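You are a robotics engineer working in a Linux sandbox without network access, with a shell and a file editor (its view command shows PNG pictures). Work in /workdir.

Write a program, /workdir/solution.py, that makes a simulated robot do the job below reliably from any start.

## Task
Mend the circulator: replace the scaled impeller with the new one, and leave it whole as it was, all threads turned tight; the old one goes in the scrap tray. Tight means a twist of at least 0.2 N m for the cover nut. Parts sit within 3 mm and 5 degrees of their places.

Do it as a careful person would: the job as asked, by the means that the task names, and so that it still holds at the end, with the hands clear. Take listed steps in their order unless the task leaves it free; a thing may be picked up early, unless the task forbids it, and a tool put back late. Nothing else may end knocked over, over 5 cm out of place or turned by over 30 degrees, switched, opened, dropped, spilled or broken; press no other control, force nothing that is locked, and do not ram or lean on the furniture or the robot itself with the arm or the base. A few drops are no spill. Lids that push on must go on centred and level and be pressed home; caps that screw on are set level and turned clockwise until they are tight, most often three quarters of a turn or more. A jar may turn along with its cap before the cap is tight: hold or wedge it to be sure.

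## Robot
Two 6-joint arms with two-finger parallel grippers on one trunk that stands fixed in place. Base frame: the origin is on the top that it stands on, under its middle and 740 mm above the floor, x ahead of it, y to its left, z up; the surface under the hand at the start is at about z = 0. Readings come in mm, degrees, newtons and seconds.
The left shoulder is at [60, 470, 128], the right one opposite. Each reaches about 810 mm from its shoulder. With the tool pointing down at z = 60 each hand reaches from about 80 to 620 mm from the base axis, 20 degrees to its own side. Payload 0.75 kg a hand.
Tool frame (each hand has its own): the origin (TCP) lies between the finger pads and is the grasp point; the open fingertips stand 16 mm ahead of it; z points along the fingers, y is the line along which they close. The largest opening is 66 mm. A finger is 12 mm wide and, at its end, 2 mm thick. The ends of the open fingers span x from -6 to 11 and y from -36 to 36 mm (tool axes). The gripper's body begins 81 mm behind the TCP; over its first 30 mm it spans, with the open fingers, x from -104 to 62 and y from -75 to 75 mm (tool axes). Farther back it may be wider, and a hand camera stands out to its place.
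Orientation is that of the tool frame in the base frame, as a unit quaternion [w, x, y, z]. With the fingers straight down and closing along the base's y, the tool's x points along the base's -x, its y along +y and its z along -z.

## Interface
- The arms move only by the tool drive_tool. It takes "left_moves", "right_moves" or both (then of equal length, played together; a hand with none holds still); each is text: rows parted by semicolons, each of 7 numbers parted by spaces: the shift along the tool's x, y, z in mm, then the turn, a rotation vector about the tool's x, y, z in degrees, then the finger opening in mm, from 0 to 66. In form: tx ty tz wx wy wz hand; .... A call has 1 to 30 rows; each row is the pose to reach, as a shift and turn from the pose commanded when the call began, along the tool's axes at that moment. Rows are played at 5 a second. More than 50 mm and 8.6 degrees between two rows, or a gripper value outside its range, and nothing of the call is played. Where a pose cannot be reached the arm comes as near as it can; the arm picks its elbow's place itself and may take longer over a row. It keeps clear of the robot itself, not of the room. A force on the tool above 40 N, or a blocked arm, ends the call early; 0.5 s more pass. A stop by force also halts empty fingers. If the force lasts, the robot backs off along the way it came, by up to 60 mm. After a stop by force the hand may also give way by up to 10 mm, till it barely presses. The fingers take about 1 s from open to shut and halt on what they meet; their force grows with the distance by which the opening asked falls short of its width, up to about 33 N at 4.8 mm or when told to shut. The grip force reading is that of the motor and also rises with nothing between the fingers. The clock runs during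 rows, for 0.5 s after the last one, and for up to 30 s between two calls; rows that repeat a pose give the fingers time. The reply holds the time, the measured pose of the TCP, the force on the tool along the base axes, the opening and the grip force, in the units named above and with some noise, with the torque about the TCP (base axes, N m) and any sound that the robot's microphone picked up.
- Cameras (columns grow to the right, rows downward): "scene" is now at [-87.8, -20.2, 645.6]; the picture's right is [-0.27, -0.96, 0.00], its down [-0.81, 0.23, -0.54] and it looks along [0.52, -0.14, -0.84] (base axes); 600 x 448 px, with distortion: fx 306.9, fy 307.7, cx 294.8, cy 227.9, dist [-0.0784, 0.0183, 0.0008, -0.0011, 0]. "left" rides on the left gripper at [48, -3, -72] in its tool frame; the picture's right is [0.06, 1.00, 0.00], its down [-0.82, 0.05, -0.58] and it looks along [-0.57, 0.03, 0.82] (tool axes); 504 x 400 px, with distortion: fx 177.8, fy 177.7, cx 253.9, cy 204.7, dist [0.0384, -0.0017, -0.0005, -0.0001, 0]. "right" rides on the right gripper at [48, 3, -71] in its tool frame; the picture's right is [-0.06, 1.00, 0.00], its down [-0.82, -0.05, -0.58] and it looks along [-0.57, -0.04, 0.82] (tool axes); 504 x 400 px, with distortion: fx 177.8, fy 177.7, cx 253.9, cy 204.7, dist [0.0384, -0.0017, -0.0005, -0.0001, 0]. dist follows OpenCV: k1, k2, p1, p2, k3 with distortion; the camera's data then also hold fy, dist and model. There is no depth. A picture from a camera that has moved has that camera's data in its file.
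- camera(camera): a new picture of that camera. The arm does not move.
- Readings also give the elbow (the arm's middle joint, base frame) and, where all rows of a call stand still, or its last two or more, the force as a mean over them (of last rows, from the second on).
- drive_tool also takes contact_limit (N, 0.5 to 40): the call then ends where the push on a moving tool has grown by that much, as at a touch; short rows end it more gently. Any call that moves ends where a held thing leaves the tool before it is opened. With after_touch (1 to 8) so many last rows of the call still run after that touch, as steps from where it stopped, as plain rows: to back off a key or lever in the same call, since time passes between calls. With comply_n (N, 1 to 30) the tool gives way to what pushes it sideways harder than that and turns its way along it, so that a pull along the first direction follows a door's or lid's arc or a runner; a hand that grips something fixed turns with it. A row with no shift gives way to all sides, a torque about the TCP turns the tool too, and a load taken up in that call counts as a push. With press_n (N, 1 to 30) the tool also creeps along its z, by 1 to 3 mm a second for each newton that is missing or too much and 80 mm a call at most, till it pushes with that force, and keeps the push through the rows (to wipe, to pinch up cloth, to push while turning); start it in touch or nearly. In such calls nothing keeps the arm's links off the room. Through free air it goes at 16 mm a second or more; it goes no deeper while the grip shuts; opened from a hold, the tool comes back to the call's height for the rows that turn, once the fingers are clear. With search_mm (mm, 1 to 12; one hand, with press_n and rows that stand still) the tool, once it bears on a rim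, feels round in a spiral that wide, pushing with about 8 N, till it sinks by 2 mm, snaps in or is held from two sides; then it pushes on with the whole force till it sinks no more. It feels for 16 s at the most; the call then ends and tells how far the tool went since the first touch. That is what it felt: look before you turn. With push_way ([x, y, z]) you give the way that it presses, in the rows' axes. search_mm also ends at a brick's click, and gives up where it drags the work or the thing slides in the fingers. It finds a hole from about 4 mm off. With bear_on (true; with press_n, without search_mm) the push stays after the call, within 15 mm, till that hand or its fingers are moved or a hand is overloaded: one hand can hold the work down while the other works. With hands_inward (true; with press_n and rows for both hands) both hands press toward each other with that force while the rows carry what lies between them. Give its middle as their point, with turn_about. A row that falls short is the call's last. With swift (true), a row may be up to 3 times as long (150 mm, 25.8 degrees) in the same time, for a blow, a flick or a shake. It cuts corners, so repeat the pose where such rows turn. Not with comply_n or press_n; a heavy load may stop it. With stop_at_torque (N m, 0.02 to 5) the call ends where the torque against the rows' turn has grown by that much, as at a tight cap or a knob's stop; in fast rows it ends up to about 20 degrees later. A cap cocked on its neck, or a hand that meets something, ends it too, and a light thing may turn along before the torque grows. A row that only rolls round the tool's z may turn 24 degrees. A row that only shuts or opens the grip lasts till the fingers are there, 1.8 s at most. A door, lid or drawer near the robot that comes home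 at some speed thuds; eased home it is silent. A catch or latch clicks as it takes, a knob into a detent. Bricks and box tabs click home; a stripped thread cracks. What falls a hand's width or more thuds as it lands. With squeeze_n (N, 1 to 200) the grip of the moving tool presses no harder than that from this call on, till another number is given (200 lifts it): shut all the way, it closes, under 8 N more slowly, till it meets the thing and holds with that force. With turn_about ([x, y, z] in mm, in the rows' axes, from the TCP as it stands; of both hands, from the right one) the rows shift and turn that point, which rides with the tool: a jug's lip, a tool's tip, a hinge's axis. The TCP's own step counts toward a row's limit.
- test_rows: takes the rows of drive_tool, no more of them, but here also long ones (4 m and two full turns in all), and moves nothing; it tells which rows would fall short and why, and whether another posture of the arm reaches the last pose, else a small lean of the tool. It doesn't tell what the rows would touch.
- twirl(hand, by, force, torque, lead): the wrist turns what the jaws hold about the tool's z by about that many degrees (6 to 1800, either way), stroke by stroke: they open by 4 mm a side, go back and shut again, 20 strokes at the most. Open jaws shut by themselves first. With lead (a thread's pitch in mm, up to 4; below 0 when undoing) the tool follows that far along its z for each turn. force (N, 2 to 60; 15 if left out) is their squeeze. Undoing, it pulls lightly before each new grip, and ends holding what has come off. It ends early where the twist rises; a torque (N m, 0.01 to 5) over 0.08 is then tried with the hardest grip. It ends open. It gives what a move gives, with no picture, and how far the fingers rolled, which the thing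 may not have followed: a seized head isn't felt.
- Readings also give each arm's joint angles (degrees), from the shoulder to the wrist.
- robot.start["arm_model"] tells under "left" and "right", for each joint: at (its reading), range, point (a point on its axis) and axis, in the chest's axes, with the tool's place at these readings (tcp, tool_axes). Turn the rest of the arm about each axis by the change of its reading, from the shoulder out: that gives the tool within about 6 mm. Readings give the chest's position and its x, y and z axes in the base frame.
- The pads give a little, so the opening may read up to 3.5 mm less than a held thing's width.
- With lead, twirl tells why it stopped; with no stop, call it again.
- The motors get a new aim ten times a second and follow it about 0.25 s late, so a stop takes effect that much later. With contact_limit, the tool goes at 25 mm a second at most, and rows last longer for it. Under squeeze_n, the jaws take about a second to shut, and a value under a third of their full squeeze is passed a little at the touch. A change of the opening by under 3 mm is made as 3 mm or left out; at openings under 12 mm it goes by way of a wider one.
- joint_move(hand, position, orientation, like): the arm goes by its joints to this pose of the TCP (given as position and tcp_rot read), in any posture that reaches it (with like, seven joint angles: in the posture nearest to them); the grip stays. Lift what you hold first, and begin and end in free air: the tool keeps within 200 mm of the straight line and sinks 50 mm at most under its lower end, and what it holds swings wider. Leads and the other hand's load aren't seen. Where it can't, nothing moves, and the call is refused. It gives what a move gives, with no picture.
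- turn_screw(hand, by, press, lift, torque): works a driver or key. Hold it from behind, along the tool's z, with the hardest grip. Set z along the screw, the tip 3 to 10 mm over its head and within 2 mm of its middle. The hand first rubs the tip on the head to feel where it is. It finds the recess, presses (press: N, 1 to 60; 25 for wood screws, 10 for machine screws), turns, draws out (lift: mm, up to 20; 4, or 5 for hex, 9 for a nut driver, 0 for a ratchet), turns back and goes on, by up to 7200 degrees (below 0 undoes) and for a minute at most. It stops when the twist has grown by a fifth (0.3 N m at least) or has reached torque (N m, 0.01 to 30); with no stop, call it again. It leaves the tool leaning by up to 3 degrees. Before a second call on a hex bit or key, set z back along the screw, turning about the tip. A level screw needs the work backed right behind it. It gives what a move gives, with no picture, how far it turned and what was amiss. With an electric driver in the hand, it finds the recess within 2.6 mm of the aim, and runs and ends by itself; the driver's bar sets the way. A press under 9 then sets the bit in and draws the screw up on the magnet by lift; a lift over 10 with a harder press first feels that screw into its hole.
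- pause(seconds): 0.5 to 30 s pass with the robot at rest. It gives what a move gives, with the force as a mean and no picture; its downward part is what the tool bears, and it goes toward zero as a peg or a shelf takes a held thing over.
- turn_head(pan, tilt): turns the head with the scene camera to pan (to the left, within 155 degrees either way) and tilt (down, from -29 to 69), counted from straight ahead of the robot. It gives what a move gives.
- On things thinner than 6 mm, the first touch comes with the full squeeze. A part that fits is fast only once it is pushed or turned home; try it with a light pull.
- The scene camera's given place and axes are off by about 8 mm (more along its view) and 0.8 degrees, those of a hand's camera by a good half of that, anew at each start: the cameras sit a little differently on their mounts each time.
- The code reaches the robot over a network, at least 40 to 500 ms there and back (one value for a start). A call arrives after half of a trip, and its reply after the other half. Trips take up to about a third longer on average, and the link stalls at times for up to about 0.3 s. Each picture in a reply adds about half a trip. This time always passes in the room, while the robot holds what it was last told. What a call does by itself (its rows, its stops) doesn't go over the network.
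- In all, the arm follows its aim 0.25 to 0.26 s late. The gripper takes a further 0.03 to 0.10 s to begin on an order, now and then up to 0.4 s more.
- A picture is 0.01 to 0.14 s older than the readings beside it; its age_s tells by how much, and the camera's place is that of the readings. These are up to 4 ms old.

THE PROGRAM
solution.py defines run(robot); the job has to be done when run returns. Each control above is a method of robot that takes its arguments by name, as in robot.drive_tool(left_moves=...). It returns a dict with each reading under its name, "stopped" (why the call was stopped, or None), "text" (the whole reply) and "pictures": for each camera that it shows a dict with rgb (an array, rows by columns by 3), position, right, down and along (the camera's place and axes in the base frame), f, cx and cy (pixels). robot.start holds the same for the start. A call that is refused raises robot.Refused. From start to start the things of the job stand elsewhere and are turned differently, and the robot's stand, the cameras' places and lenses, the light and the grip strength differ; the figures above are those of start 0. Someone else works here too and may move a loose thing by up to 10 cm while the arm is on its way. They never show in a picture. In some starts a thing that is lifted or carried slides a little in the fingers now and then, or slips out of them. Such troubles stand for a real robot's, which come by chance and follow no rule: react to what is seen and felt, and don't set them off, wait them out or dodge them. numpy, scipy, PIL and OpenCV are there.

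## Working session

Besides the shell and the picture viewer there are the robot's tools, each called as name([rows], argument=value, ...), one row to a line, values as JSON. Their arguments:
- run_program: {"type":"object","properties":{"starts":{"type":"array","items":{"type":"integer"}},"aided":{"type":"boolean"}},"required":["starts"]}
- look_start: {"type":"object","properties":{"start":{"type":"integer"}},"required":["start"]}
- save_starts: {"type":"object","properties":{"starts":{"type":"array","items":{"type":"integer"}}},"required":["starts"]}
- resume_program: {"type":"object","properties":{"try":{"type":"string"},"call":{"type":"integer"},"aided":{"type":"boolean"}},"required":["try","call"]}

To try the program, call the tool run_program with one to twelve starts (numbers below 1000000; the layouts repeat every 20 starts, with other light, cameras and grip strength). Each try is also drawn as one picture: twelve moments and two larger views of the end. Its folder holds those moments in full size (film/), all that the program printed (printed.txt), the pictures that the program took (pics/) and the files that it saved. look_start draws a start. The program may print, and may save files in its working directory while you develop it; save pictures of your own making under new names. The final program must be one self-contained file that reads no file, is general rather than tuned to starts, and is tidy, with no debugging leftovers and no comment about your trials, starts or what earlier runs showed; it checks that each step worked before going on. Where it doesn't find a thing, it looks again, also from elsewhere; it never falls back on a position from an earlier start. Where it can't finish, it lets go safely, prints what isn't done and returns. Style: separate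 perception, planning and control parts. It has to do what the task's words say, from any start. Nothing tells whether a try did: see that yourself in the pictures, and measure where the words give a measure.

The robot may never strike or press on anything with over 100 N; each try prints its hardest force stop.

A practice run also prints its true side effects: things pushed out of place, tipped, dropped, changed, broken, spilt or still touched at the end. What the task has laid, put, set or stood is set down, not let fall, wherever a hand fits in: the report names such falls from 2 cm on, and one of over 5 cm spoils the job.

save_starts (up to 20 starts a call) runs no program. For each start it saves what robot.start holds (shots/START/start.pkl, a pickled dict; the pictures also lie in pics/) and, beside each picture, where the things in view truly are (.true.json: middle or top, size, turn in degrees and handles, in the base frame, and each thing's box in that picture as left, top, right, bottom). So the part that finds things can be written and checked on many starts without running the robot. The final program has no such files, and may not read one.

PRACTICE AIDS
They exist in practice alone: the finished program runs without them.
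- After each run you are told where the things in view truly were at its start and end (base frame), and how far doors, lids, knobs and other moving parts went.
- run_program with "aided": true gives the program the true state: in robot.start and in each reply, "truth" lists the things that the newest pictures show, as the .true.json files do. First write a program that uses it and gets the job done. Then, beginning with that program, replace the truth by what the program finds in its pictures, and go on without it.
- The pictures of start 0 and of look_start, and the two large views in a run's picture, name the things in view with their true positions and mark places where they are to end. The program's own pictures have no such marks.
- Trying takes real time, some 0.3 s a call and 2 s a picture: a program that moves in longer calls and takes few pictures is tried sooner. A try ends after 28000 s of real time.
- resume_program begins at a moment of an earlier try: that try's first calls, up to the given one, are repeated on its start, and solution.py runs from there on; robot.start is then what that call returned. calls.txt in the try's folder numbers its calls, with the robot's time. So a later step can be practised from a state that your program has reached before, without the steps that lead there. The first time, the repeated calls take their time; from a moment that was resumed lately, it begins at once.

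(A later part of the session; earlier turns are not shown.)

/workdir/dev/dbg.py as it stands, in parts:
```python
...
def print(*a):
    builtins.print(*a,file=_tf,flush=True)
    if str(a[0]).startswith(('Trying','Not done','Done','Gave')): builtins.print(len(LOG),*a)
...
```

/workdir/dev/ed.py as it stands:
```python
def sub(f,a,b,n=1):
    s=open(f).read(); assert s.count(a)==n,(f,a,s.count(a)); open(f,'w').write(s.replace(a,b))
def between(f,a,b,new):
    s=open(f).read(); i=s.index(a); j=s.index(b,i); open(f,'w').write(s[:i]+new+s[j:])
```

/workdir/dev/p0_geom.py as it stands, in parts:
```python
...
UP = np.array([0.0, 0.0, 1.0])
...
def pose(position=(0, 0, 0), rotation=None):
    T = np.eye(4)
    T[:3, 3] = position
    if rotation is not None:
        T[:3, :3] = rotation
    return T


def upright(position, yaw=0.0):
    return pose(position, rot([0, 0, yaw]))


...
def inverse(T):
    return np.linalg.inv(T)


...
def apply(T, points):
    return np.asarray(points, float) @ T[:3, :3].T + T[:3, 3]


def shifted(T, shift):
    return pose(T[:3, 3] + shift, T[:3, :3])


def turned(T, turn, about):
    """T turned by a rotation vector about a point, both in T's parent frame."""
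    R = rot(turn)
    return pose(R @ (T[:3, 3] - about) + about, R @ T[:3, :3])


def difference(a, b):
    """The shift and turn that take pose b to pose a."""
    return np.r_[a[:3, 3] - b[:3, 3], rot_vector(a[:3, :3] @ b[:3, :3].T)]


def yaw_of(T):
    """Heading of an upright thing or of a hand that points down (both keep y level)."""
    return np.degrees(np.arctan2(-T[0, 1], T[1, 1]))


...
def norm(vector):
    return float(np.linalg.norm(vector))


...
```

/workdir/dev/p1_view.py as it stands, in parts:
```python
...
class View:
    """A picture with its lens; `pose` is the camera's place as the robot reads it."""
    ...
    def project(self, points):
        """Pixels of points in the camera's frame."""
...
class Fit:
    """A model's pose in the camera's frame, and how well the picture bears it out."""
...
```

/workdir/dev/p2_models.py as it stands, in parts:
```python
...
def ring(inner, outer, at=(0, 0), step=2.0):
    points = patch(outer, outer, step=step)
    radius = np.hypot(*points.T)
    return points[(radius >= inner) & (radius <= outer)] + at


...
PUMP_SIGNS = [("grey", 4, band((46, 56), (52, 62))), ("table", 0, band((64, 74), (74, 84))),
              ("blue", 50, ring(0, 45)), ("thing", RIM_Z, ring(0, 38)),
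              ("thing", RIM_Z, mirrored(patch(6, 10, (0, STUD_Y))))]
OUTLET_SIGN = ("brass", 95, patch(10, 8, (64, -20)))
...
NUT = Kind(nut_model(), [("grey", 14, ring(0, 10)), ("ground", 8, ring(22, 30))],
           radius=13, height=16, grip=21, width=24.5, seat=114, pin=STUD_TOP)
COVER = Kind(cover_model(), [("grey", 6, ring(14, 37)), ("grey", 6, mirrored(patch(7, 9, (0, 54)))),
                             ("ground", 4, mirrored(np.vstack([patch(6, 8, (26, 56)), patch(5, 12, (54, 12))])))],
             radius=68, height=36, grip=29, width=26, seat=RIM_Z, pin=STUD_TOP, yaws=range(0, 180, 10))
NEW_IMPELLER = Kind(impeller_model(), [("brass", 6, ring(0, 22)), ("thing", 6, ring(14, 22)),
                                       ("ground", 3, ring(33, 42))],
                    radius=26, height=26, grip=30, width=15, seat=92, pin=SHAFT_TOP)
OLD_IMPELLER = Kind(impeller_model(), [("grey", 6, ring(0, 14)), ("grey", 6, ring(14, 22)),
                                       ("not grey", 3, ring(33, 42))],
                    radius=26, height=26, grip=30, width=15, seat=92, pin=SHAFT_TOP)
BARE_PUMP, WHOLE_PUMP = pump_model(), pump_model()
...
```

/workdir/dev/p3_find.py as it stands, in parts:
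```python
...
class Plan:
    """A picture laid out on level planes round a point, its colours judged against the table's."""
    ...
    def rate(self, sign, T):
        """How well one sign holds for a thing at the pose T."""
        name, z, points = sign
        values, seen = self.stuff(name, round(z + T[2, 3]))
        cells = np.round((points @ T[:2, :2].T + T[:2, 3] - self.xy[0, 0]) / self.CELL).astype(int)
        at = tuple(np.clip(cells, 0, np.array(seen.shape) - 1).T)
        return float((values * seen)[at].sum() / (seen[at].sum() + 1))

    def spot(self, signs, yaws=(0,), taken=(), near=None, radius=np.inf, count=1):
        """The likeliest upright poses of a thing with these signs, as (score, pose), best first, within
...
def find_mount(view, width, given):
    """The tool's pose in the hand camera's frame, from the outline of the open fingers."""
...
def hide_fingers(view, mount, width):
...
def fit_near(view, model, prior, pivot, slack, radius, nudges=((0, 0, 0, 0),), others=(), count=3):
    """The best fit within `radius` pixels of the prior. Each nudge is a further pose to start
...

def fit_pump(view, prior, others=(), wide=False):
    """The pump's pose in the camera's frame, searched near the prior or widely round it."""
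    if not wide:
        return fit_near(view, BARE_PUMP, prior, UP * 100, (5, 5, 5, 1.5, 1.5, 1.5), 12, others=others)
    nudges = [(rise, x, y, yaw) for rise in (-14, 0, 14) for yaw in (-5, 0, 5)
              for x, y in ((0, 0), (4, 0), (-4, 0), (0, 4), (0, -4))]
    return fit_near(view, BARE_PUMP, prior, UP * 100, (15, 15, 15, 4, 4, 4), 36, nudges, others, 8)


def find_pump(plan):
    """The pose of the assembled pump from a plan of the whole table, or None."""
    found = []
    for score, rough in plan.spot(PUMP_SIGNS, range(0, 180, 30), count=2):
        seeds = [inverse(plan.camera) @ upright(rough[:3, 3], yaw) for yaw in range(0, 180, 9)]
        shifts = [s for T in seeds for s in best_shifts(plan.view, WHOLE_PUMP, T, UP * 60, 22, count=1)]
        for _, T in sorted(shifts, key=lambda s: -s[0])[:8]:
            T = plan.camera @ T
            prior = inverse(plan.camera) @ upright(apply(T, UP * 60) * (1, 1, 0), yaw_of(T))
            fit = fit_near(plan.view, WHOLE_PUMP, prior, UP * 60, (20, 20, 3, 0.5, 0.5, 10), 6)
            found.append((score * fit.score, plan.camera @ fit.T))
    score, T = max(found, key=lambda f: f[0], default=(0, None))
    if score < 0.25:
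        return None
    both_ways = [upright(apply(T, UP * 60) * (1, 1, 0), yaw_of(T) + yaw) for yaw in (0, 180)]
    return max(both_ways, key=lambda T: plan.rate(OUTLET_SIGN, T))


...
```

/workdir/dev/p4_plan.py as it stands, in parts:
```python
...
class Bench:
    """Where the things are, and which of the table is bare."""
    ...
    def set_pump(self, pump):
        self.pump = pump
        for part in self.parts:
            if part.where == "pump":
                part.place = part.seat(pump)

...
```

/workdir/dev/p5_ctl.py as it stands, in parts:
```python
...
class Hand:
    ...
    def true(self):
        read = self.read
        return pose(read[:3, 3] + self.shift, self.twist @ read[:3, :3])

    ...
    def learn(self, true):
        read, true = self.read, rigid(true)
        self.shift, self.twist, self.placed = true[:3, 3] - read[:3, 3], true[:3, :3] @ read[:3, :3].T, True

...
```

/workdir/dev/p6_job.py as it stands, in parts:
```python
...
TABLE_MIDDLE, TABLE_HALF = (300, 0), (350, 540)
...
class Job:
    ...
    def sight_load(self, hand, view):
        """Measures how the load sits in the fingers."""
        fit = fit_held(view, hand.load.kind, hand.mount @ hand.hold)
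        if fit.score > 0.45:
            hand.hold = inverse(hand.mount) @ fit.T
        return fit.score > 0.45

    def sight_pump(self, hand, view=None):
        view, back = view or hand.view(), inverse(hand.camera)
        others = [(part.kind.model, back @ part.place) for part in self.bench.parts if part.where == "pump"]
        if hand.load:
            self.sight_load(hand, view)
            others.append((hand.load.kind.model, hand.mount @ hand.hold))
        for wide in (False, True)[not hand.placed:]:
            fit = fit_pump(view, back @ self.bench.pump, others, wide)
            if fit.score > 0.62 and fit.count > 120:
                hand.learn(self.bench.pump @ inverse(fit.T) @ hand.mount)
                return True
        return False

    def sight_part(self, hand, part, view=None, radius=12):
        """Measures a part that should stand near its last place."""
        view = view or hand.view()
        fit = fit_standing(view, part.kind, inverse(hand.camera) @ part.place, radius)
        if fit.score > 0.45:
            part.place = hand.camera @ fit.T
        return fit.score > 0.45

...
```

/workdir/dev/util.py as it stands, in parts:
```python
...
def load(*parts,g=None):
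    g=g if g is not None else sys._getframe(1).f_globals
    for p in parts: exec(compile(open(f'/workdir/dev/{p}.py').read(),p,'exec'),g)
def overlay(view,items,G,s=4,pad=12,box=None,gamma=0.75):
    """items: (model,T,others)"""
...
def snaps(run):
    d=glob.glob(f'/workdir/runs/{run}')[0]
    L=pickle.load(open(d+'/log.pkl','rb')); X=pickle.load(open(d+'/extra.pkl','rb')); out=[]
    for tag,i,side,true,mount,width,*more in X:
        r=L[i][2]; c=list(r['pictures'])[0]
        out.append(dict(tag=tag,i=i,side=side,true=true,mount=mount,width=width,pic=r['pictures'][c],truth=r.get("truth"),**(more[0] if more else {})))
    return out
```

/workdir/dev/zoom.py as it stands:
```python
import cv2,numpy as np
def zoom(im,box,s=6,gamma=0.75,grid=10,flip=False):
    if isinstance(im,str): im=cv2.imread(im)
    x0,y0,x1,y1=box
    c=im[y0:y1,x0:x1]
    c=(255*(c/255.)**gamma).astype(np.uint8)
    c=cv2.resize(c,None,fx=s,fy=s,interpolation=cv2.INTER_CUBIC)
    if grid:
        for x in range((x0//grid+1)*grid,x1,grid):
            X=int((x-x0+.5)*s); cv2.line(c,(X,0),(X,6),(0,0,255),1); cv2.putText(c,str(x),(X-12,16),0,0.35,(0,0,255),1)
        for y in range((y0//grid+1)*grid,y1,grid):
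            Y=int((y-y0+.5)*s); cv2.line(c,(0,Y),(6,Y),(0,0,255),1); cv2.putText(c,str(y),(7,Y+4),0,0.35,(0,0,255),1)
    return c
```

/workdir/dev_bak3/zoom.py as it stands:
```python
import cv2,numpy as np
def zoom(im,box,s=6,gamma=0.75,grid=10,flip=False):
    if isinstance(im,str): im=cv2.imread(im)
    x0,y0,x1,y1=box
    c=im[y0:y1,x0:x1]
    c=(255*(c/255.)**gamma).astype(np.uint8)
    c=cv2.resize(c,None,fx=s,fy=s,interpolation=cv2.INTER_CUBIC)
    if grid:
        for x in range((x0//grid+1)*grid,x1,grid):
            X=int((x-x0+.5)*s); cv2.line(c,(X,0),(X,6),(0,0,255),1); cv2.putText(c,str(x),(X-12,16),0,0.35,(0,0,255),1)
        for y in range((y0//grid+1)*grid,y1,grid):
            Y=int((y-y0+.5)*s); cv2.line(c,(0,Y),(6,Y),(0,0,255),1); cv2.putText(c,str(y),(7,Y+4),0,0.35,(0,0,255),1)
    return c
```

View /workdir/tmp/m.png

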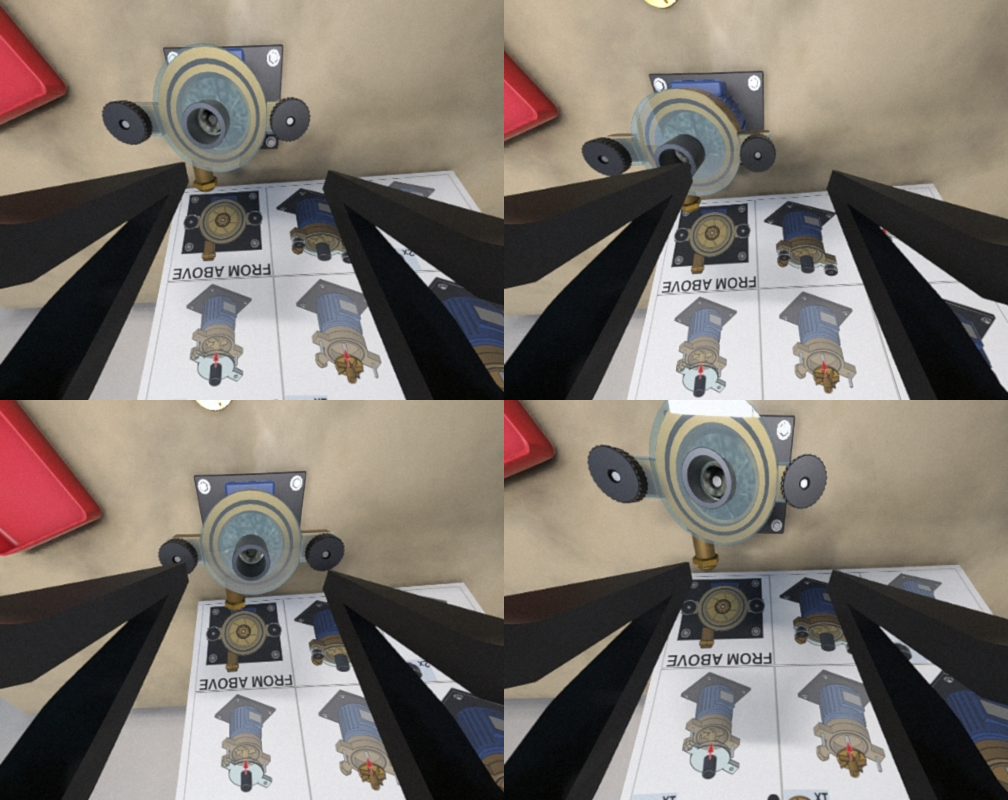

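```bash
cd /workdir && cat > dev/r1.py <<'P'
from util import *
load('p0_geom','p1_view','p2_models','p3_find','p4_plan','p5_ctl','p6_job')
def pic(path):
    j=json.load(open(path+'.json')); j['rgb']=cv2.imread(path+'.png')[:,:,::-1]; return j
d='/workdir/runs/016_start52919/pics/'
v=View(pic(d+'009_scene')); plan=Plan(v,v.pose,TABLE_MIDDLE,TABLE_HALF)
print([(round(s,2),T[:3,3],yaw_of(T)) for s,T in plan.spot(PUMP_SIGNS, range(0,180,30),count=2)])
T=find_pump(plan); print(T[:3,3],yaw_of(T))
print([plan.rate(OUTLET_SIGN,upright(T[:3,3],yaw_of(T)+y)) for y in (0,180)])
im=overlay(v,[(WHOLE_PUMP,inverse(v.pose)@T,())],globals(),s=8,pad=25)
cv2.imwrite('/workdir/tmp/m.png',im)
P
cd dev && python3 r1.py
```

```text
[(0.67, array([271., 123.,   0.]), np.float64(89.99999999999999)), (0.58, array([235., 114.,   0.]), np.float64(119.99999999999999))]
[287.9  125.71   0.  ] 0.03724674451012788
[0.7671419525146485, 0.0]
```

View /workdir/tmp/m.png

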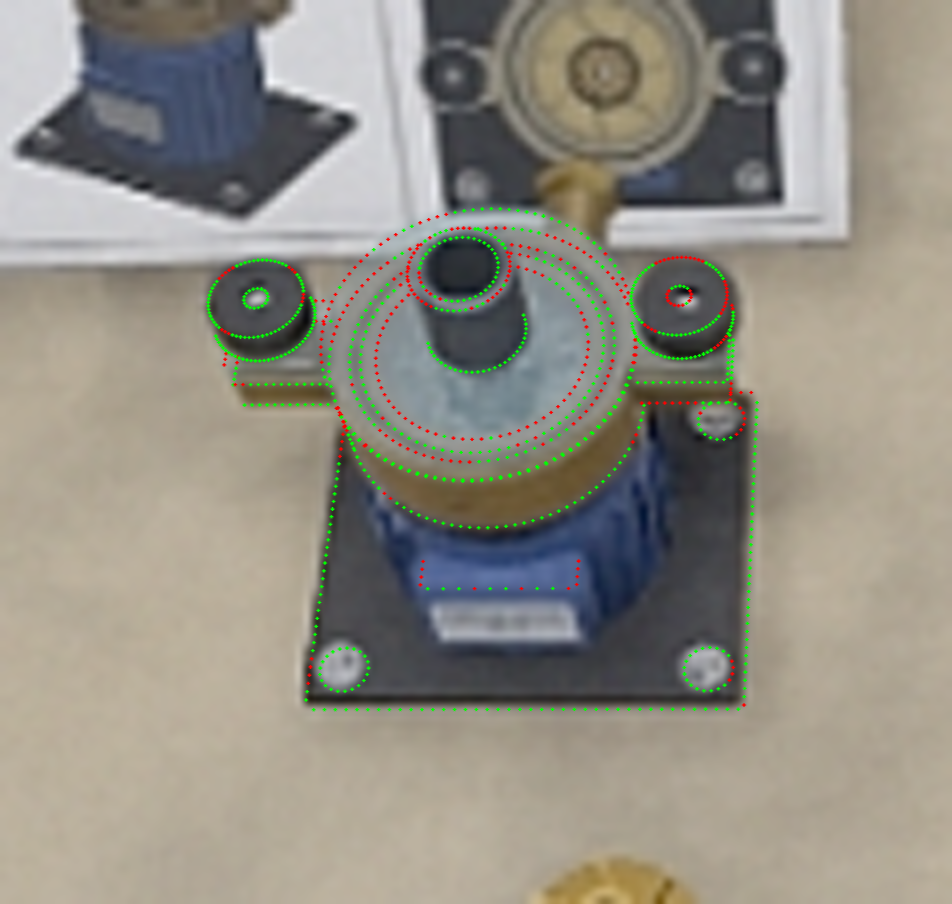

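```bash
cd /workdir && cat > dev/r2.py <<'P'
from util import *
load('p0_geom','p1_view','p2_models','p3_find','p4_plan','p5_ctl','p6_job')
def pic(path):
    j=json.load(open(path+'.json')); j['rgb']=cv2.imread(path+'.png')[:,:,::-1]; return j
d='/workdir/runs/016_start52919/pics/'
v0=View(pic(d+'003_left'))
given=inverse(pose([48,-3,-72],Rotation.from_matrix(np.array([[0.06,1,0],[-.82,.05,-.58],[-.57,.03,.82]]).T).as_matrix()))
m=find_mount(v0,66,given); print('mount',m.score,inverse(m.T)[:3,3])
for n in ('012','015','018','021'):
    v=View(pic(d+n+'_left')); hide_fingers(v,m.T,66)
    cam=v.pose@given@inverse(m.T)
    for xy in ((287.9,125.7),(270,100)):
        b=Bench(); b.set_pump(upright((*xy,0),0)); back=inverse(cam)
        others=[(p.kind.model,back@p.place) for p in b.parts if p.where=='pump']
        t=time.time(); f=fit_pump(v,back@b.pump,others,True)
        px=v.project(apply(f.T,UP*100))-v.project(apply(back@upright((287.9,125.7,0),0),UP*100))
        print(n,xy,round(f.score,2),f.count,(cam@f.T)[:3,3],'px from head guess',px,round(time.time()-t,1))
P
cd dev && python3 r2.py; nproc; ls /workdir/runs | tr '\n' ' '
```

```text
mount 0.9241379310344827 [ 41.2   -3.43 -61.49]
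012 (287.9, 125.7) 0.51 248 [273.98  84.34  -3.3 ] px from head guess [-36.02 -19.12] 2.2
012 (270, 100) 0.87 449 [277.93  96.22  -1.93] px from head guess [-35.82 -18.45] 2.3
015 (287.9, 125.7) 0.61 303 [275.67  97.36  -1.91] px from head guess [-33.63 -14.36] 2.2
015 (270, 100) 0.89 412 [279.47  97.35  -1.5 ] px from head guess [-33.77 -13.97] 2.5
018 (287.9, 125.7) 0.54 307 [263.17  96.03  -2.06] px from head guess [-30.33 -18.58] 2.3
018 (270, 100) 0.9 493 [275.97  96.98  -1.3 ] px from head guess [-30.29 -17.06] 2.2
021 (287.9, 125.7) 0.34 133 [272.84  92.96 -11.72] px from head guess [-35.18 -21.37] 2.2
021 (270, 100) 0.84 388 [277.3   95.08  -2.51] px from head guess [-39.9  -24.89] 2.4
2
002_start0 003_start0 004_start3 004_start5 004_start6 004_start8 005_start0 005_start10 005_start5 006_start0 006_start10 007_start0 007_start10 008_start0 008_start10 009_start0 009_start10 010_start0 010_start10 011_start1 011_start11 011_start12 011_start13 011_start2 011_start3 011_start4 011_start5 011_start6 011_start7 011_start8 011_start9 012_start1047 012_start122 012_start14 012_start15 012_start16 012_start17 012_start18 012_start19 012_start3 012_start333 012_start4 012_start7 013_start1047 013_start15 013_start2001 013_start2102 013_start2203 013_start2304 013_start2405 013_start2506 013_start2608 013_start2709 013_start2810 013_start2911 014_start3000 014_start3001 014_start3002 014_start3003 014_start3005 014_start3008 014_start3010 014_start3012 014_start3014 014_start3016 015_start41000 015_start41107 015_start41213 015_start41304 015_start41415 015_start41502 015_start41609 015_start41711 015_start41818 015_start41906 016_start52001 016_start52103 016_start52205 016_start52308 016_start52410 016_start52512 016_start52614 016_start52716 016_start52817 016_start52919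 
```

```bash
cd /workdir && cat dev/dbg.py; cat dev/drop.py; cat dev/ed.py; grep -n "DBG" dev/p[0-9]_*.py | cut -c1-200
```

```text
import pickle, traceback, functools
np.set_printoptions(precision=2, suppress=True, linewidth=200)
LOG=[]; OUT=[]; JOB=[]
import builtins
_tf=open('trace.txt','w')
def print(*a):
    builtins.print(*a,file=_tf,flush=True)
    if str(a[0]).startswith(('Trying','Not done','Done','Gave')): builtins.print(len(LOG),*a)
_call=Link.call
def _logged(self,name,**k):
    r=_call(self,name,**k)
    if not LOG: LOG.append(('start',{},self.robot.start))
    LOG.append((name,k,r))
    odd=[l for l in extra_text(r) if not l.startswith(('right joints','left joints','stops so far','pictures','picture','camera'))] if name!='camera' else []
    odd=[l for l in odd if 'torque grew' not in l]
    if odd: print('  !',len(LOG)-1,r.get('time'),odd)
    return r
Link.call=_logged
def truth(r,name):
    t=r.get('truth') or []
    t=t['things'] if isinstance(t,dict) else t
    return [x for x in t if x['name']==name and 'centre' in x]
def extra_text(r):
    return [l for l in r['text'].split('\n') if l.strip() and not l.startswith(('left_','right_','chest','head','time'))]
DEPTH=[0]
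def short(a):
    if isinstance(a,Hand): return a.side
    if isinstance(a,Part): return a.name+('' if a.place is None else str(a.place[:3,3].round(0)))
    if isinstance(a,np.ndarray): return str(a[:3,3].round(1))+f'@{yaw_of(a):.0f}' if a.shape==(4,4) else str(a.round(0))
    if isinstance(a,(View,Plan)): return '.'
    if isinstance(a,float): return f'{a:.1f}'
    if isinstance(a,(list,tuple)): return '('+','.join(map(short,a))+')'
    return str(a)
def trace(cls,name,enter=False):
    f=getattr(cls,name)
    @functools.wraps(f)
    def g(self,*a,**k):
        head=' '*DEPTH[0]+f'{name} '+' '.join(map(short,a))
        if enter: print(f'[{len(LOG)} t{self.link.readings["time"]:.0f}]',head)
        DEPTH[0]+=1
        try: r=f(self,*a,**k)
        except Trouble as e:
            if not getattr(e,'told',0): print('  TROUBLE',len(LOG),head,e); e.told=1
            raise
        finally: DEPTH[0]-=1
        if not enter:
            h=self if isinstance(self,Hand) else next((x for x in a if isinstance(x,Hand)),None)
            print(f'   {len(LOG)-1}',head,'->',short(r),'' if h is None else f'at {h.true[:3,3].round(1)} {h.yaw:.0f} w{h.width} F{h.reading("wrist_force")}')
        return r
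    setattr(cls,name,g)
for n in 'stage survey search unscrew take_from_pump take_from_table set_down hover_over_tray locate insert screw_on check_seated recover'.split():
    if hasattr(Job,n): trace(Job,n,True)
for n in 'travel spot sweep_for'.split(): trace(Job,n)
trace(Hand,'slide')
_view=Hand.view
def _v(self):
    v=_view(self); j=JOB[0]
    OUT.append((traceback.extract_stack()[-2].name,len(LOG)-1,self.side,self.true,self.mount,self.width,dict(pump=j.bench.pump,tray=j.bench.tray,parts=[(p.name,p.where,p.place) for p in j.bench.parts],hold=self.hold if self.load else None))); return v
Hand.view=_v
_init=Job.__init__
def _i(self,robot): JOB.append(self); _init(self,robot)
Job.__init__=_i
def tracefit(name):
    f=globals()[name]
    def g(view,*a,**k):
        r=f(view,*a,**k); prior=next(x for x in a if isinstance(x,np.ndarray))
        d=inverse(prior)@r.T
        s=f'      {name} {len(LOG)-1} {r.score:.2f} n{r.count} d{d[:3,3].round(1)} {rot_vector(d[:3,:3]).round(1)}'
        if name=='fit_pump': s=f'      {name} {len(LOG)-1} {r.score:.2f} n{r.count} d{(apply(d,UP*120)-UP*120).round(1)} {rot_vector(d[:3,:3]).round(1)}'
        if name=='fit_held': h=inverse(JOB[0].busy.mount)@r.T; s+=f' hold {h[:3,3].round(1)} {rot_vector(FINGERS_DOWN@h[:3,:3]).round(1)}'
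        print(s); return r
    globals()[name]=g
for n in 'fit_pump fit_standing fit_held find_mount'.split(): tracefit(n)
_run=run
def run(robot):
    try: _run(robot)
    finally:
        pickle.dump(LOG,open('log.pkl','wb')); pickle.dump(OUT,open('extra.pkl','wb'))


# practice harness: lets go of the load at random moments of a carry
RNG=[None]; RATE=1/70; NDROP=[0]
_play=Hand.play
def _p(self,poses,**k):
    if RNG[0] is None: RNG[0]=np.random.default_rng(int(abs(self.link.robot.start['left_position'][0]*10)+self.link.robot.start['pictures']['scene']['rgb'][::7,::7].sum()))
    if self.load and self.opening==0:
        prev=self.command
        for i,T in enumerate(poses):
            if norm(T[:3,3]-prev[:3,3])>3 and RNG[0].random()<RATE:
                part=self.load; self.load=None
                rows=list(poses[:i+3]); steps=[inverse(self.command)@T for T in rows][-30:] if len(rows)<=30 else None
                if steps is None: self.load=part; break
                ops=[0]*i+[part.kind.width+14]*3
                text='; '.join(' '.join(f'{v:.2f}' for v in (*T[:3,3],*rot_vector(T[:3,:3]),o)) for T,o in zip(steps,ops))
                r=self.link.call('drive_tool',**{f'{self.side}_moves':text}); self.command=self.read if r['stopped'] else rigid(self.command@steps[-1])
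                _play(self,[self.command]); self.link.call('pause',seconds=2)
                name={'cover':'pump cover'}.get(part.name,part.name); at=T[:3,3]+self.shift
                seen=truth(self.link.call('camera',camera='scene'),name)+truth(self.link.call('camera',camera=self.side),name)
                x=min(seen,key=lambda x:norm(np.array(x['centre'])[:2]-at[:2]),default=None); p=JOB[0].bench.pump[:3,3]
                builtins.print(len(LOG),'DROP',part.name,'from',(at-p).round(),'->',x and ((np.array(x['centre'])-p).round(),x['tilt']))
                self.load=part
                raise Dropped('dropped by the harness')
            prev=T
    return _play(self,poses,**k)
Hand.play=_p
ATTEMPTS=6
def sub(f,a,b,n=1):
    s=open(f).read(); assert s.count(a)==n,(f,a,s.count(a)); open(f,'w').write(s.replace(a,b))
def between(f,a,b,new):
    s=open(f).read(); i=s.index(a); j=s.index(b,i); open(f,'w').write(s[:i]+new+s[j:])
dev/p6_job.py:416:            print('stroke',high-hand.yaw,bool(stopped),hand.reading('moment'),hand.true[:3,3],hand.reading('grip_force'),[x['yaw'] for x in truth(self.link.readings,'cover nut')]) #D
dev/p6_job.py:429:            print('twist',round(friction,2),round(twists[-1],2),round(hand.yaw,1),hand.true[:3,3],[x['yaw'] for x in truth(self.link.readings,'cover nut')]) #DBG
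```

```bash
cd /workdir/dev && python3 - <<'P'
from ed import *
between('p3_find.py','def fit_pump(','def find_pump(','''def fit_pump(view, prior, parts, others, wide=False):
    """The pump's pose in the camera's frame, searched near the prior or widely round it. It is partly
    hidden by `parts`, with poses in its own frame, and by `others`, with poses in the camera's."""
    others = [*others, *((model, prior @ place) for model, place in parts)]
    if not wide:
        return fit_near(view, BARE_PUMP, prior, UP * 100, (5, 5, 5, 1.5, 1.5, 1.5), 12, others=others)
    nudges = [(rise, x, y, yaw) for rise in (-14, 0, 14) for yaw in (-5, 0, 5)
              for x, y in ((0, 0), (4, 0), (-4, 0), (0, 4), (0, -4))]
    return fit_near(view, BARE_PUMP, prior, UP * 100, (15, 15, 15, 4, 4, 4), 36, nudges, others, 8)


def search_pump(view, prior, parts, others, radius):
    """Wide fits from ever farther round the prior, up to a radius, until one is clearly right."""
    offsets, best = ring(0, 60, step=30), Fit(prior)
    for x, y in sorted(offsets[np.hypot(*offsets.T) <= radius], key=norm):
        fit = fit_pump(view, prior @ pose((x, y, 0)), parts, others, wide=True)
        best = max(best, fit_pump(view, fit.T, parts, others), key=lambda fit: fit.score * (fit.count > 120))
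        if best.score > 0.75:
            break
    return best


''')
between('p6_job.py','    def sight_pump(','    def sight_part(','''    def sight_pump(self, hand, view=None):
        """Learns where a hand truly is from the pump in its picture, and tells whether that worked."""
        view, pump = view or hand.view(), self.bench.pump
        prior, load = inverse(hand.camera) @ pump, []
        parts = [(part.kind.model, inverse(pump) @ part.place) for part in self.bench.parts if part.where == "pump"]
        if hand.load:
            self.sight_load(hand, view)
            load = [(hand.load.kind.model, hand.mount @ hand.hold)]
        fit = fit_pump(view, prior, parts, load) if hand.placed else Fit(prior)
        if not shows_pump(fit):
            fit = search_pump(view, prior, parts, load, 0 if hand.placed else 60)
        if shows_pump(fit):
            hand.learn(pump @ inverse(fit.T) @ hand.mount)
        return shows_pump(fit)

''')
sub('p3_find.py','def search_pump(','''def shows_pump(fit):
    return fit.score > 0.62 and fit.count > 120


def search_pump(''')
sub('p3_find.py','key=lambda fit: fit.score * (fit.count > 120))','key=lambda fit: fit.score * shows_pump(fit))')
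P
cat > r3.py <<'P'
from util import *
load('p0_geom','p1_view','p2_models','p3_find','p4_plan','p5_ctl','p6_job')
def pic(path):
    j=json.load(open(path+'.json')); j['rgb']=cv2.imread(path+'.png')[:,:,::-1]; return j
d='/workdir/runs/016_start52919/pics/'
v0=View(pic(d+'003_left'))
given=inverse(pose([48,-3,-72],Rotation.from_matrix(np.array([[0.06,1,0],[-.82,.05,-.58],[-.57,.03,.82]]).T).as_matrix()))
m=find_mount(v0,66,given)
print(ring(0,60,step=30).tolist())
rng=np.random.default_rng(0)
for n in ('012','015','018','021'):
    v=View(pic(d+n+'_left')); hide_fingers(v,m.T,66)
    cam=v.pose@given@inverse(m.T)
    for k in range(5):
        a=rng.uniform(0,6.3); xy=(287.9,125.7) if k==0 else np.array([277,96])+(30+10*k)*np.array([np.cos(a),np.sin(a)])
        b=Bench(); b.set_pump(upright((*xy,0),0)); back=inverse(cam)
        parts=[(p.kind.model,inverse(b.pump)@p.place) for p in b.parts if p.where=='pump']
        t=time.time(); f=search_pump(v,back@b.pump,parts,[],60)
        print(n,np.array(xy),round(f.score,2),f.count,(cam@f.T)[:3,3],round(time.time()-t,1))
P
python3 r3.py
```

```text
[[0.0, -60.0], [-30.0, -30.0], [0.0, -30.0], [30.0, -30.0], [-60.0, 0.0], [-30.0, 0.0], [0.0, 0.0], [30.0, 0.0], [60.0, 0.0], [-30.0, 30.0], [0.0, 30.0], [30.0, 30.0], [0.0, 60.0]]
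012 [287.9 125.7] 0.88 434 [277.92  96.22  -1.91] 5.1
012 [271.86 135.67] 0.87 423 [277.93  96.22  -1.85] 4.6
012 [325.34 108.76] 0.88 434 [277.91  96.23  -1.91] 14.9
012 [336.68 102.24] 0.88 434 [277.92  96.22  -1.91] 29.2
012 [304.98  31.84] 0.88 431 [277.9   96.22  -1.91] 34.6
015 [287.9 125.7] 0.89 413 [279.45  97.33  -1.57] 2.5
015 [245.9   70.84] 0.89 413 [279.47  97.33  -1.55] 24.4
015 [271.19  46.34] 0.86 433 [279.47  97.38  -1.52] 12.8
015 [219.39  79.23] 0.89 413 [279.47  97.33  -1.55] 35.4
015 [341.68  69.24] 0.89 434 [279.46  97.34  -1.51] 35.8
018 [287.9 125.7] 0.92 497 [275.95  96.97  -1.32] 4.8
018 [316.99  96.69] 0.92 497 [275.95  96.97  -1.32] 9.4
018 [308.8   57.41] 0.92 503 [275.97  96.97  -1.31] 23.2
018 [335.66 108.6 ] 0.92 503 [275.97  96.97  -1.31] 30.6
018 [268.93  26.47] 0.92 503 [275.97  96.97  -1.31] 35.2
021 [287.9 125.7] 0.87 388 [277.3   95.09  -2.52] 5.4
021 [303.54  66.08] 0.87 389 [277.29  95.09  -2.51] 23.1
021 [228.81  82.68] 0.87 388 [277.32  95.09  -2.51] 29.5
021 [258.27 153.  ] 0.84 380 [276.89  95.01  -2.53] 20.0
021 [214.87 128.24] 0.0 0 [214.87 128.24   0.  ] 29.8
```

save_starts(starts=[60000,60001,60002,60003,60004,60005,60006,60007,60008,60009,60010,60011,60012,60013,60014,60015,60016,60017,60018,60019])

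```text
shots/60000: start.pkl, pics/000_scene.true.json, pics/000_right.true.json, pics/000_left.true.json
shots/60001: start.pkl, pics/000_scene.true.json, pics/000_right.true.json, pics/000_left.true.json
shots/60002: start.pkl, pics/000_scene.true.json, pics/000_right.true.json, pics/000_left.true.json
shots/60003: start.pkl, pics/000_scene.true.json, pics/000_right.true.json, pics/000_left.true.json
shots/60004: start.pkl, pics/000_scene.true.json, pics/000_right.true.json, pics/000_left.true.json
shots/60005: start.pkl, pics/000_scene.true.json, pics/000_right.true.json, pics/000_left.true.json
shots/60006: start.pkl, pics/000_scene.true.json, pics/000_right.true.json, pics/000_left.true.json
shots/60007: start.pkl, pics/000_scene.true.json, pics/000_right.true.json, pics/000_left.true.json
shots/60008: start.pkl, pics/000_scene.true.json, pics/000_right.true.json, pics/000_left.true.json
shots/60009: start.pkl, pics/000_scene.true.json, pics/000_right.true.json, pics/000_left.true.json
shots/60010: start.pkl, pics/000_scene.true.json, pics/000_right.true.json, pics/000_left.true.json
shots/60011: start.pkl, pics/000_scene.true.json, pics/000_right.true.json, pics/000_left.true.json
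shots/60012: start.pkl, pics/000_scene.true.json, pics/000_right.true.json, pics/000_left.true.json
shots/60013: start.pkl, pics/000_scene.true.json, pics/000_right.true.json, pics/000_left.true.json
shots/60014: start.pkl, pics/000_scene.true.json, pics/000_right.true.json, pics/000_left.true.json
shots/60015: start.pkl, pics/000_scene.true.json, pics/000_right.true.json, pics/000_left.true.json
shots/60016: start.pkl, pics/000_scene.true.json, pics/000_right.true.json, pics/000_left.true.json
shots/60017: start.pkl, pics/000_scene.true.json, pics/000_right.true.json, pics/000_left.true.json
shots/60018: start.pkl, pics/000_scene.true.json, pics/000_right.true.json, pics/000_left.true.json
shots/60019: start.pkl, pics/000_scene.true.json, pics/000_right.true.json, pics/000_left.true.json
```

```bash
cd /workdir/dev && cat > r4.py <<'P'
from util import *
load('p0_geom','p1_view','p2_models','p3_find','p4_plan','p5_ctl','p6_job')
E=[];M=[]
for d in sorted(glob.glob('/workdir/shots/*')):
    s=pickle.load(open(d+'/start.pkl','rb'))
    t=json.load(open(d+'/pics/000_scene.true.json')); t=t['things'] if isinstance(t,dict) else t
    c=[x for x in t if x['name']=='pump cover']
    v=View(s['pictures']['scene']); plan=Plan(v,v.pose,TABLE_MIDDLE,TABLE_HALF); T=find_pump(plan)
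    e=None if T is None or not c else T[:2,3]-np.array(c[0]['centre'])[:2]
    ms=[]
    for side in ('left','right'):
        w,x,y,z=s[side+'_tcp_rot']; read=pose(s[side+'_position'],Rotation.from_quat([x,y,z,w]).as_matrix())
        v=View(s['pictures'][side]); given=inverse(v.pose)@read; f=find_mount(v,s[side+'_width'],given)
        ms.append((round(f.score,2),(f.T[:3,3]-given[:3,3]).round().tolist()))
    print(d[-6:],None if e is None else (round(norm(e)),round(yaw_of(T))),ms,flush=True)
P
python3 r4.py
```

```text
hots/0 (9, 0) [(0.94, [3.0, 4.0, -9.0]), (0.94, [1.0, -2.0, 4.0])]
hots/1 (11, 0) [(0.92, [-4.0, -2.0, -11.0]), (0.92, [6.0, -4.0, 8.0])]
ots/10 (9, 1) [(0.96, [4.0, 5.0, 16.0]), (0.97, [-6.0, -3.0, -9.0])]
ots/11 (2, 0) [(0.93, [-7.0, 2.0, 6.0]), (0.96, [-0.0, -6.0, 9.0])]
ots/12 (18, 0) [(0.94, [-1.0, -0.0, -7.0]), (0.97, [2.0, 0.0, 3.0])]
ots/13 (22, 0) [(0.97, [-0.0, 0.0, -14.0]), (0.94, [-2.0, 5.0, 2.0])]
ots/14 (1, 0) [(0.81, [-1.0, 2.0, 15.0]), (0.96, [-2.0, -1.0, -5.0])]
ots/15 (15, 1) [(0.88, [-1.0, -4.0, -8.0]), (0.96, [-2.0, 1.0, 4.0])]
ots/16 (10, -1) [(0.96, [-1.0, -1.0, -0.0]), (0.96, [1.0, 1.0, 1.0])]
ots/17 (14, 0) [(0.92, [1.0, -1.0, -1.0]), (0.91, [-1.0, -3.0, -4.0])]
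ots/18 (6, 0) [(0.94, [2.0, 1.0, -4.0]), (0.96, [2.0, -1.0, 14.0])]
ots/19 (9, 1) [(0.88, [-1.0, 1.0, -5.0]), (0.83, [3.0, -0.0, -2.0])]
hots/2 (12, 0) [(0.94, [-6.0, 5.0, -5.0]), (0.97, [-0.0, -3.0, -2.0])]
hots/3 (1, 0) [(0.87, [2.0, 2.0, -11.0]), (0.83, [1.0, 2.0, 6.0])]
hots/4 (3, 0) [(0.94, [5.0, -1.0, 1.0]), (0.95, [-2.0, 1.0, 0.0])]
hots/5 (18, 1) [(0.92, [-0.0, -1.0, 4.0]), (0.94, [0.0, -3.0, 8.0])]
hots/6 (17, 0) [(0.95, [-3.0, 0.0, 4.0]), (0.96, [-2.0, 1.0, -5.0])]
/60000 (17, 0) [(0.94, [2.0, 1.0, -6.0]), (0.97, [-1.0, -6.0, 5.0])]
/60001 (12, 0) [(0.91, [4.0, -5.0, 4.0]), (0.86, [3.0, -1.0, -11.0])]
/60002 (16, 0) [(0.87, [1.0, 2.0, 3.0]), (0.97, [2.0, -1.0, -1.0])]
/60003 (12, 0) [(0.94, [1.0, 3.0, 4.0]), (0.79, [2.0, -3.0, 3.0])]
/60004 (7, 0) [(0.97, [2.0, -1.0, -4.0]), (0.97, [0.0, -0.0, -5.0])]
/60005 (4, 0) [(0.95, [-5.0, -3.0, 13.0]), (0.96, [-3.0, 2.0, 2.0])]
/60006 (12, 0) [(0.88, [3.0, -4.0, 13.0]), (0.92, [-1.0, 0.0, -0.0])]
/60007 (14, 1) [(0.97, [-4.0, 1.0, -5.0]), (0.96, [-3.0, -3.0, 1.0])]
/60008 (17, 0) [(0.96, [-4.0, 3.0, -4.0]), (0.94, [3.0, 2.0, -5.0])]
/60009 (12, 1) [(0.97, [-1.0, 1.0, 12.0]), (0.95, [1.0, -1.0, 5.0])]
/60010 (15, 0) [(0.96, [3.0, 1.0, -4.0]), (0.96, [-0.0, 2.0, -8.0])]
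/60011 (17, 0) [(0.94, [5.0, -1.0, -12.0]), (0.97, [1.0, -2.0, -8.0])]
/60012 (15, 0) [(0.96, [-0.0, -0.0, -5.0]), (0.88, [1.0, -4.0, 7.0])]
/60013 (6, 0) [(0.95, [4.0, -1.0, -5.0]), (0.96, [2.0, 4.0, -2.0])]
/60014 (8, 0) [(0.92, [-1.0, -0.0, -8.0]), (0.96, [1.0, 3.0, 5.0])]
/60015 (4, -1) [(0.87, [-2.0, 1.0, -7.0]), (0.96, [-0.0, 4.0, 2.0])]
/60016 (11, 0) [(0.97, [7.0, 1.0, 3.0]), (0.97, [3.0, -5.0, -4.0])]
/60017 (6, 0) [(0.95, [1.0, 2.0, 3.0]), (0.94, [-0.0, 2.0, -4.0])]
/60018 (11, 0) [(0.97, [1.0, -1.0, -3.0]), (0.97, [-2.0, -2.0, 1.0])]
/60019 (1, 0) [(0.9, [5.0, 0.0, 7.0]), (0.92, [-4.0, -3.0, 8.0])]
hots/7 (8, 0) [(0.94, [-2.0, -2.0, -6.0]), (0.96, [3.0, 1.0, 4.0])]
hots/8 (23, 1) [(0.92, [-1.0, -2.0, -3.0]), (0.91, [-2.0, 2.0, 4.0])]
hots/9 (14, 0) [(0.97, [-1.0, 5.0, -2.0]), (0.96, [-6.0, -2.0, -2.0])]
```

```bash
cd /workdir/dev && cat > r5.py <<'P'
from util import *
load('p0_geom','p1_view','p2_models','p3_find','p4_plan','p5_ctl','p6_job')
rng=np.random.default_rng(1)
res={}
for d in sorted(glob.glob('/workdir/shots/600*'))[:10]:
    s=pickle.load(open(d+'/start.pkl','rb'))
    side='left' if rng.random()<.5 else 'right'
    w,x,y,z=s[side+'_tcp_rot']; read=pose(s[side+'_position'],Rotation.from_quat([x,y,z,w]).as_matrix())
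    v=View(s['pictures'][side]); given=inverse(v.pose)@read; f=find_mount(v,s[side+'_width'],given)
    for e in ((0,0,24),(0,0,-24),(0,0,30),(0,0,-30),(15,0,0),(-15,0,0),(0,16,0)):
        g=find_mount(v,s[side+'_width'],shifted(f.T,-np.array(e)))
        res.setdefault(e,[]).append((round(g.score,2),round(norm(apply(g.T,UP*8)-apply(f.T,UP*8)),1)))
for e,r in res.items(): print(e,r)
P
cat > r6.py <<'P'
from util import *
load('p0_geom','p1_view','p2_models','p3_find','p4_plan','p5_ctl','p6_job')
rng=np.random.default_rng(2)
for d in sorted(glob.glob('/workdir/runs/013_*')):
    S=snaps(d.split('/')[-1]); seen=set()
    for s in S:
        if s['tag']!='sight_pump' or s['side'] in seen or s['hold'] is not None: continue
        seen.add(s['side'])
        v=View(s['pic']); hide_fingers(v,s['mount'],s['width']); pump=s['pump']
        kinds={'cover nut':NUT,'cover':COVER,'scaled impeller':OLD_IMPELLER,'new impeller':NEW_IMPELLER}
        parts=[(kinds[n].model,inverse(pump)@p) for n,w,p in s['parts'] if w=='pump']
        ref=search_pump(v,s['mount']@inverse(s['true'])@pump,parts,[],60)
        true=pump@inverse(ref.T)@s['mount']; out=[]
        for ang,sh in ((8,20),(11,25)):
            a=rng.normal(size=3); a*=ang/norm(a); b=rng.normal(size=3)*(1,1,.6); b*=sh/norm(b)
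            T=shifted(turned(true,a,true[:3,3]),b); t=time.time()
            f=search_pump(v,s['mount']@inverse(T)@pump,parts,[],60)
            e=difference(pump@inverse(f.T)@s['mount'],true)
            out.append((round(f.score,2),round(norm(e[:3]),1),round(norm(e[3:]),1),round(time.time()-t)))
        e=difference(true,s['true'])
        print(d[-5:],s['side'],round(ref.score,2),'natural',round(norm(e[:3])),round(norm(e[3:]),1),out,flush=True)
P
(OMP_NUM_THREADS=1 python3 r5.py > ../tmp/r5.txt 2>&1 &) ; OMP_NUM_THREADS=1 timeout 560 python3 r6.py; cat ../tmp/r5.txt
```

```text
t1047 left 0.91 natural 9 3.3 [(0.91, 0.0, 0.0, 3), (0.91, 0.0, 0.0, 3)]
t1047 right 0.9 natural 23 3.7 [(0.9, 0.0, 0.0, 13), (0.9, 0.0, 0.0, 13)]
art15 left 0.88 natural 20 2.9 [(0.71, 5.9, 5.0, 32), (0.82, 3.0, 1.8, 9)]
art15 right 0.9 natural 8 3.9 [(0.9, 0.0, 0.0, 2), (0.9, 0.0, 0.0, 16)]
t2001 left 0.88 natural 9 4.5 [(0.88, 0.0, 0.0, 2), (0.76, 1.5, 2.4, 7)]
t2001 right 0.9 natural 15 5.4 [(0.9, 0.0, 0.0, 2), (0.9, 0.0, 0.0, 2)]
t2102 right 0.78 natural 9 3.5 [(0.89, 3.2, 2.0, 2), (0.79, 4.7, 3.0, 7)]
t2102 left 0.87 natural 5 3.8 [(0.87, 0.0, 0.0, 2), (0.75, 3.2, 2.1, 30)]
t2203 left 0.91 natural 13 2.6 [(0.91, 0.0, 0.0, 2), (0.9, 0.1, 0.1, 8)]
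t2203 right 0.93 natural 11 1.7 [(0.93, 0.0, 0.0, 2), (0.93, 0.0, 0.0, 7)]
t2304 left 0.91 natural 13 1.2 [(0.78, 3.4, 2.0, 10), (0.0, 25.0, 11.0, 28)]
t2304 right 0.91 natural 6 3.1 [(0.91, 0.0, 0.0, 2), (0.91, 0.0, 0.0, 3)]
t2405 right 0.92 natural 11 2.7 [(0.92, 0.0, 0.0, 9), (0.81, 3.6, 2.3, 2)]
t2405 left 0.86 natural 4 1.0 [(0.93, 1.6, 1.0, 4), (0.0, 25.0, 11.0, 33)]
t2506 left 0.86 natural 9 4.3 [(0.86, 0.0, 0.0, 2), (0.86, 0.0, 0.0, 4)]
t2506 right 0.88 natural 6 2.9 [(0.65, 8.0, 5.0, 36), (0.79, 3.0, 1.9, 8)]
t2608 left 0.84 natural 15 4.2 [(0.9, 3.6, 2.2, 3), (0.84, 0.0, 0.0, 2)]
t2608 right 0.9 natural 2 3.4 [(0.9, 0.1, 0.0, 2), (0.9, 0.0, 0.0, 9)]
t2709 left 0.88 natural 5 2.6 [(0.88, 0.0, 0.0, 12), (0.88, 0.1, 0.0, 3)]
t2709 right 0.89 natural 11 3.3 [(0.89, 0.0, 0.0, 2), (0.89, 0.0, 0.0, 2)]
t2810 right 0.93 natural 17 3.6 [(0.93, 0.1, 0.0, 2), (0.0, 25.0, 11.0, 33)]
t2911 left 0.89 natural 24 2.3 [(0.89, 0.1, 0.0, 2), (0.88, 0.1, 0.0, 7)]
t2911 right 0.89 natural 10 2.7 [(0.89, 0.0, 0.0, 2), (0.89, 0.0, 0.0, 9)]
(0, 0, 24) [(0.97, 0.1), (0.85, 0.1), (0.88, 0.1), (0.8, 0.1), (0.96, 0.1), (0.95, 0.1), (0.92, 0.1), (0.97, 0.1), (0.94, 0.1), (0.97, 0.1)]
(0, 0, -24) [(0.97, 0.1), (0.85, 0.1), (0.88, 0.1), (0.79, 0.3), (0.97, 0.1), (0.95, 0.2), (0.92, 0.1), (0.97, 0.1), (0.94, 0.1), (0.97, 0.2)]
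(0, 0, 30) [(0.96, 0.1), (0.79, 20.3), (0.88, 0.1), (0.81, 0.1), (0.96, 0.1), (0.95, 0.1), (0.92, 0.1), (0.97, 0.1), (0.77, 11.4), (0.97, 0.1)]
(0, 0, -30) [(0.97, 0.2), (0.68, 8.4), (0.52, 20.5), (0.72, 4.0), (0.97, 0.1), (0.82, 4.8), (0.92, 0.1), (0.95, 0.1), (0.94, 0.1), (0.97, 0.3)]
(15, 0, 0) [(0.97, 0.0), (0.75, 11.3), (0.87, 0.0), (0.74, 15.0), (0.86, 10.3), (0.95, 0.1), (0.92, 0.0), (0.97, 0.0), (0.77, 11.2), (0.74, 11.9)]
(-15, 0, 0) [(0.81, 10.5), (0.85, 0.0), (0.75, 7.1), (0.8, 0.0), (0.86, 12.5), (0.83, 11.1), (0.78, 10.6), (0.97, 0.0), (0.77, 11.2), (0.82, 11.4)]
(0, 16, 0) [(0.97, 0.1), (0.86, 0.0), (0.88, 0.1), (0.79, 0.1), (0.96, 0.0), (0.95, 0.1), (0.92, 0.0), (0.97, 0.0), (0.94, 0.1), (0.97, 0.1)]
```

```bash
cd /workdir/dev && python3 - <<'P'
from ed import *
between('p3_find.py','def search_pump(','def find_pump(','''def search_pump(view, prior, parts, others, radius):
    """Wide fits from ever farther round the prior, up to a radius, until one is clearly right."""
    offsets, best = ring(0, 60, step=30), Fit(prior)
    for x, y in sorted(offsets[np.hypot(*offsets.T) <= radius], key=norm):
        found = Fit(prior @ pose((x, y, 0)))
        for wide in (True, True, False):
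            found = max(found, fit_pump(view, found.T, parts, others, wide), key=lambda fit: fit.score)
        best = max(best, found, key=lambda fit: fit.score * shows_pump(fit))
        if best.score > 0.75:
            break
    return best


''')
P
OMP_NUM_THREADS=1 timeout 570 python3 r6.py
```

```text
t1047 left 0.91 natural 9 3.3 [(0.92, 0.0, 0.0, 4), (0.92, 0.0, 0.0, 5)]
t1047 right 0.9 natural 23 3.7 [(0.9, 0.0, 0.0, 5), (0.9, 0.0, 0.0, 5)]
art15 left 0.88 natural 20 2.9 [(0.88, 0.0, 0.0, 5), (0.88, 0.0, 0.0, 5)]
art15 right 0.9 natural 8 3.9 [(0.9, 0.1, 0.0, 5), (0.9, 0.0, 0.0, 5)]
t2001 left 0.92 natural 9 4.5 [(0.88, 0.1, 0.0, 4), (0.88, 0.0, 0.0, 4)]
t2001 right 0.9 natural 15 5.4 [(0.9, 0.0, 0.0, 5), (0.9, 0.0, 0.0, 5)]
t2102 right 0.89 natural 11 2.6 [(0.89, 0.1, 0.0, 5), (0.89, 0.1, 0.0, 5)]
t2102 left 0.87 natural 5 3.8 [(0.87, 0.0, 0.0, 5), (0.88, 0.0, 0.0, 5)]
t2203 left 0.91 natural 13 2.6 [(0.91, 0.0, 0.0, 4), (0.91, 0.0, 0.0, 15)]
t2203 right 0.93 natural 11 1.7 [(0.93, 0.0, 0.0, 4), (0.93, 0.0, 0.0, 4)]
t2304 left 0.91 natural 13 1.2 [(0.91, 0.0, 0.0, 19), (0.91, 0.0, 0.0, 5)]
t2304 right 0.91 natural 6 3.1 [(0.91, 0.1, 0.0, 4), (0.91, 0.0, 0.0, 7)]
t2405 right 0.92 natural 11 2.7 [(0.92, 0.0, 0.0, 4), (0.92, 0.0, 0.0, 4)]
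t2405 left 0.93 natural 5 1.5 [(0.93, 0.0, 0.0, 4), (0.93, 0.0, 0.0, 4)]
t2506 left 0.86 natural 9 4.3 [(0.86, 0.0, 0.0, 4), (0.86, 0.0, 0.0, 4)]
t2506 right 0.9 natural 6 2.9 [(0.88, 0.1, 0.1, 4), (0.88, 0.1, 0.1, 13)]
t2608 left 0.92 natural 18 2.8 [(0.91, 0.0, 0.0, 4), (0.92, 0.0, 0.0, 4)]
t2608 right 0.9 natural 2 3.4 [(0.9, 0.0, 0.0, 4), (0.9, 0.0, 0.0, 17)]
t2709 left 0.88 natural 5 2.6 [(0.88, 0.0, 0.0, 5), (0.88, 0.0, 0.0, 5)]
t2709 right 0.89 natural 11 3.3 [(0.89, 0.0, 0.0, 4), (0.89, 0.0, 0.0, 4)]
t2810 right 0.93 natural 17 3.6 [(0.93, 0.0, 0.0, 4), (0.93, 0.1, 0.0, 4)]
t2911 left 0.88 natural 24 2.3 [(0.89, 0.0, 0.0, 4), (0.88, 0.0, 0.0, 3)]
t2911 right 0.89 natural 10 2.7 [(0.89, 0.0, 0.0, 4), (0.89, 0.0, 0.0, 4)]
```

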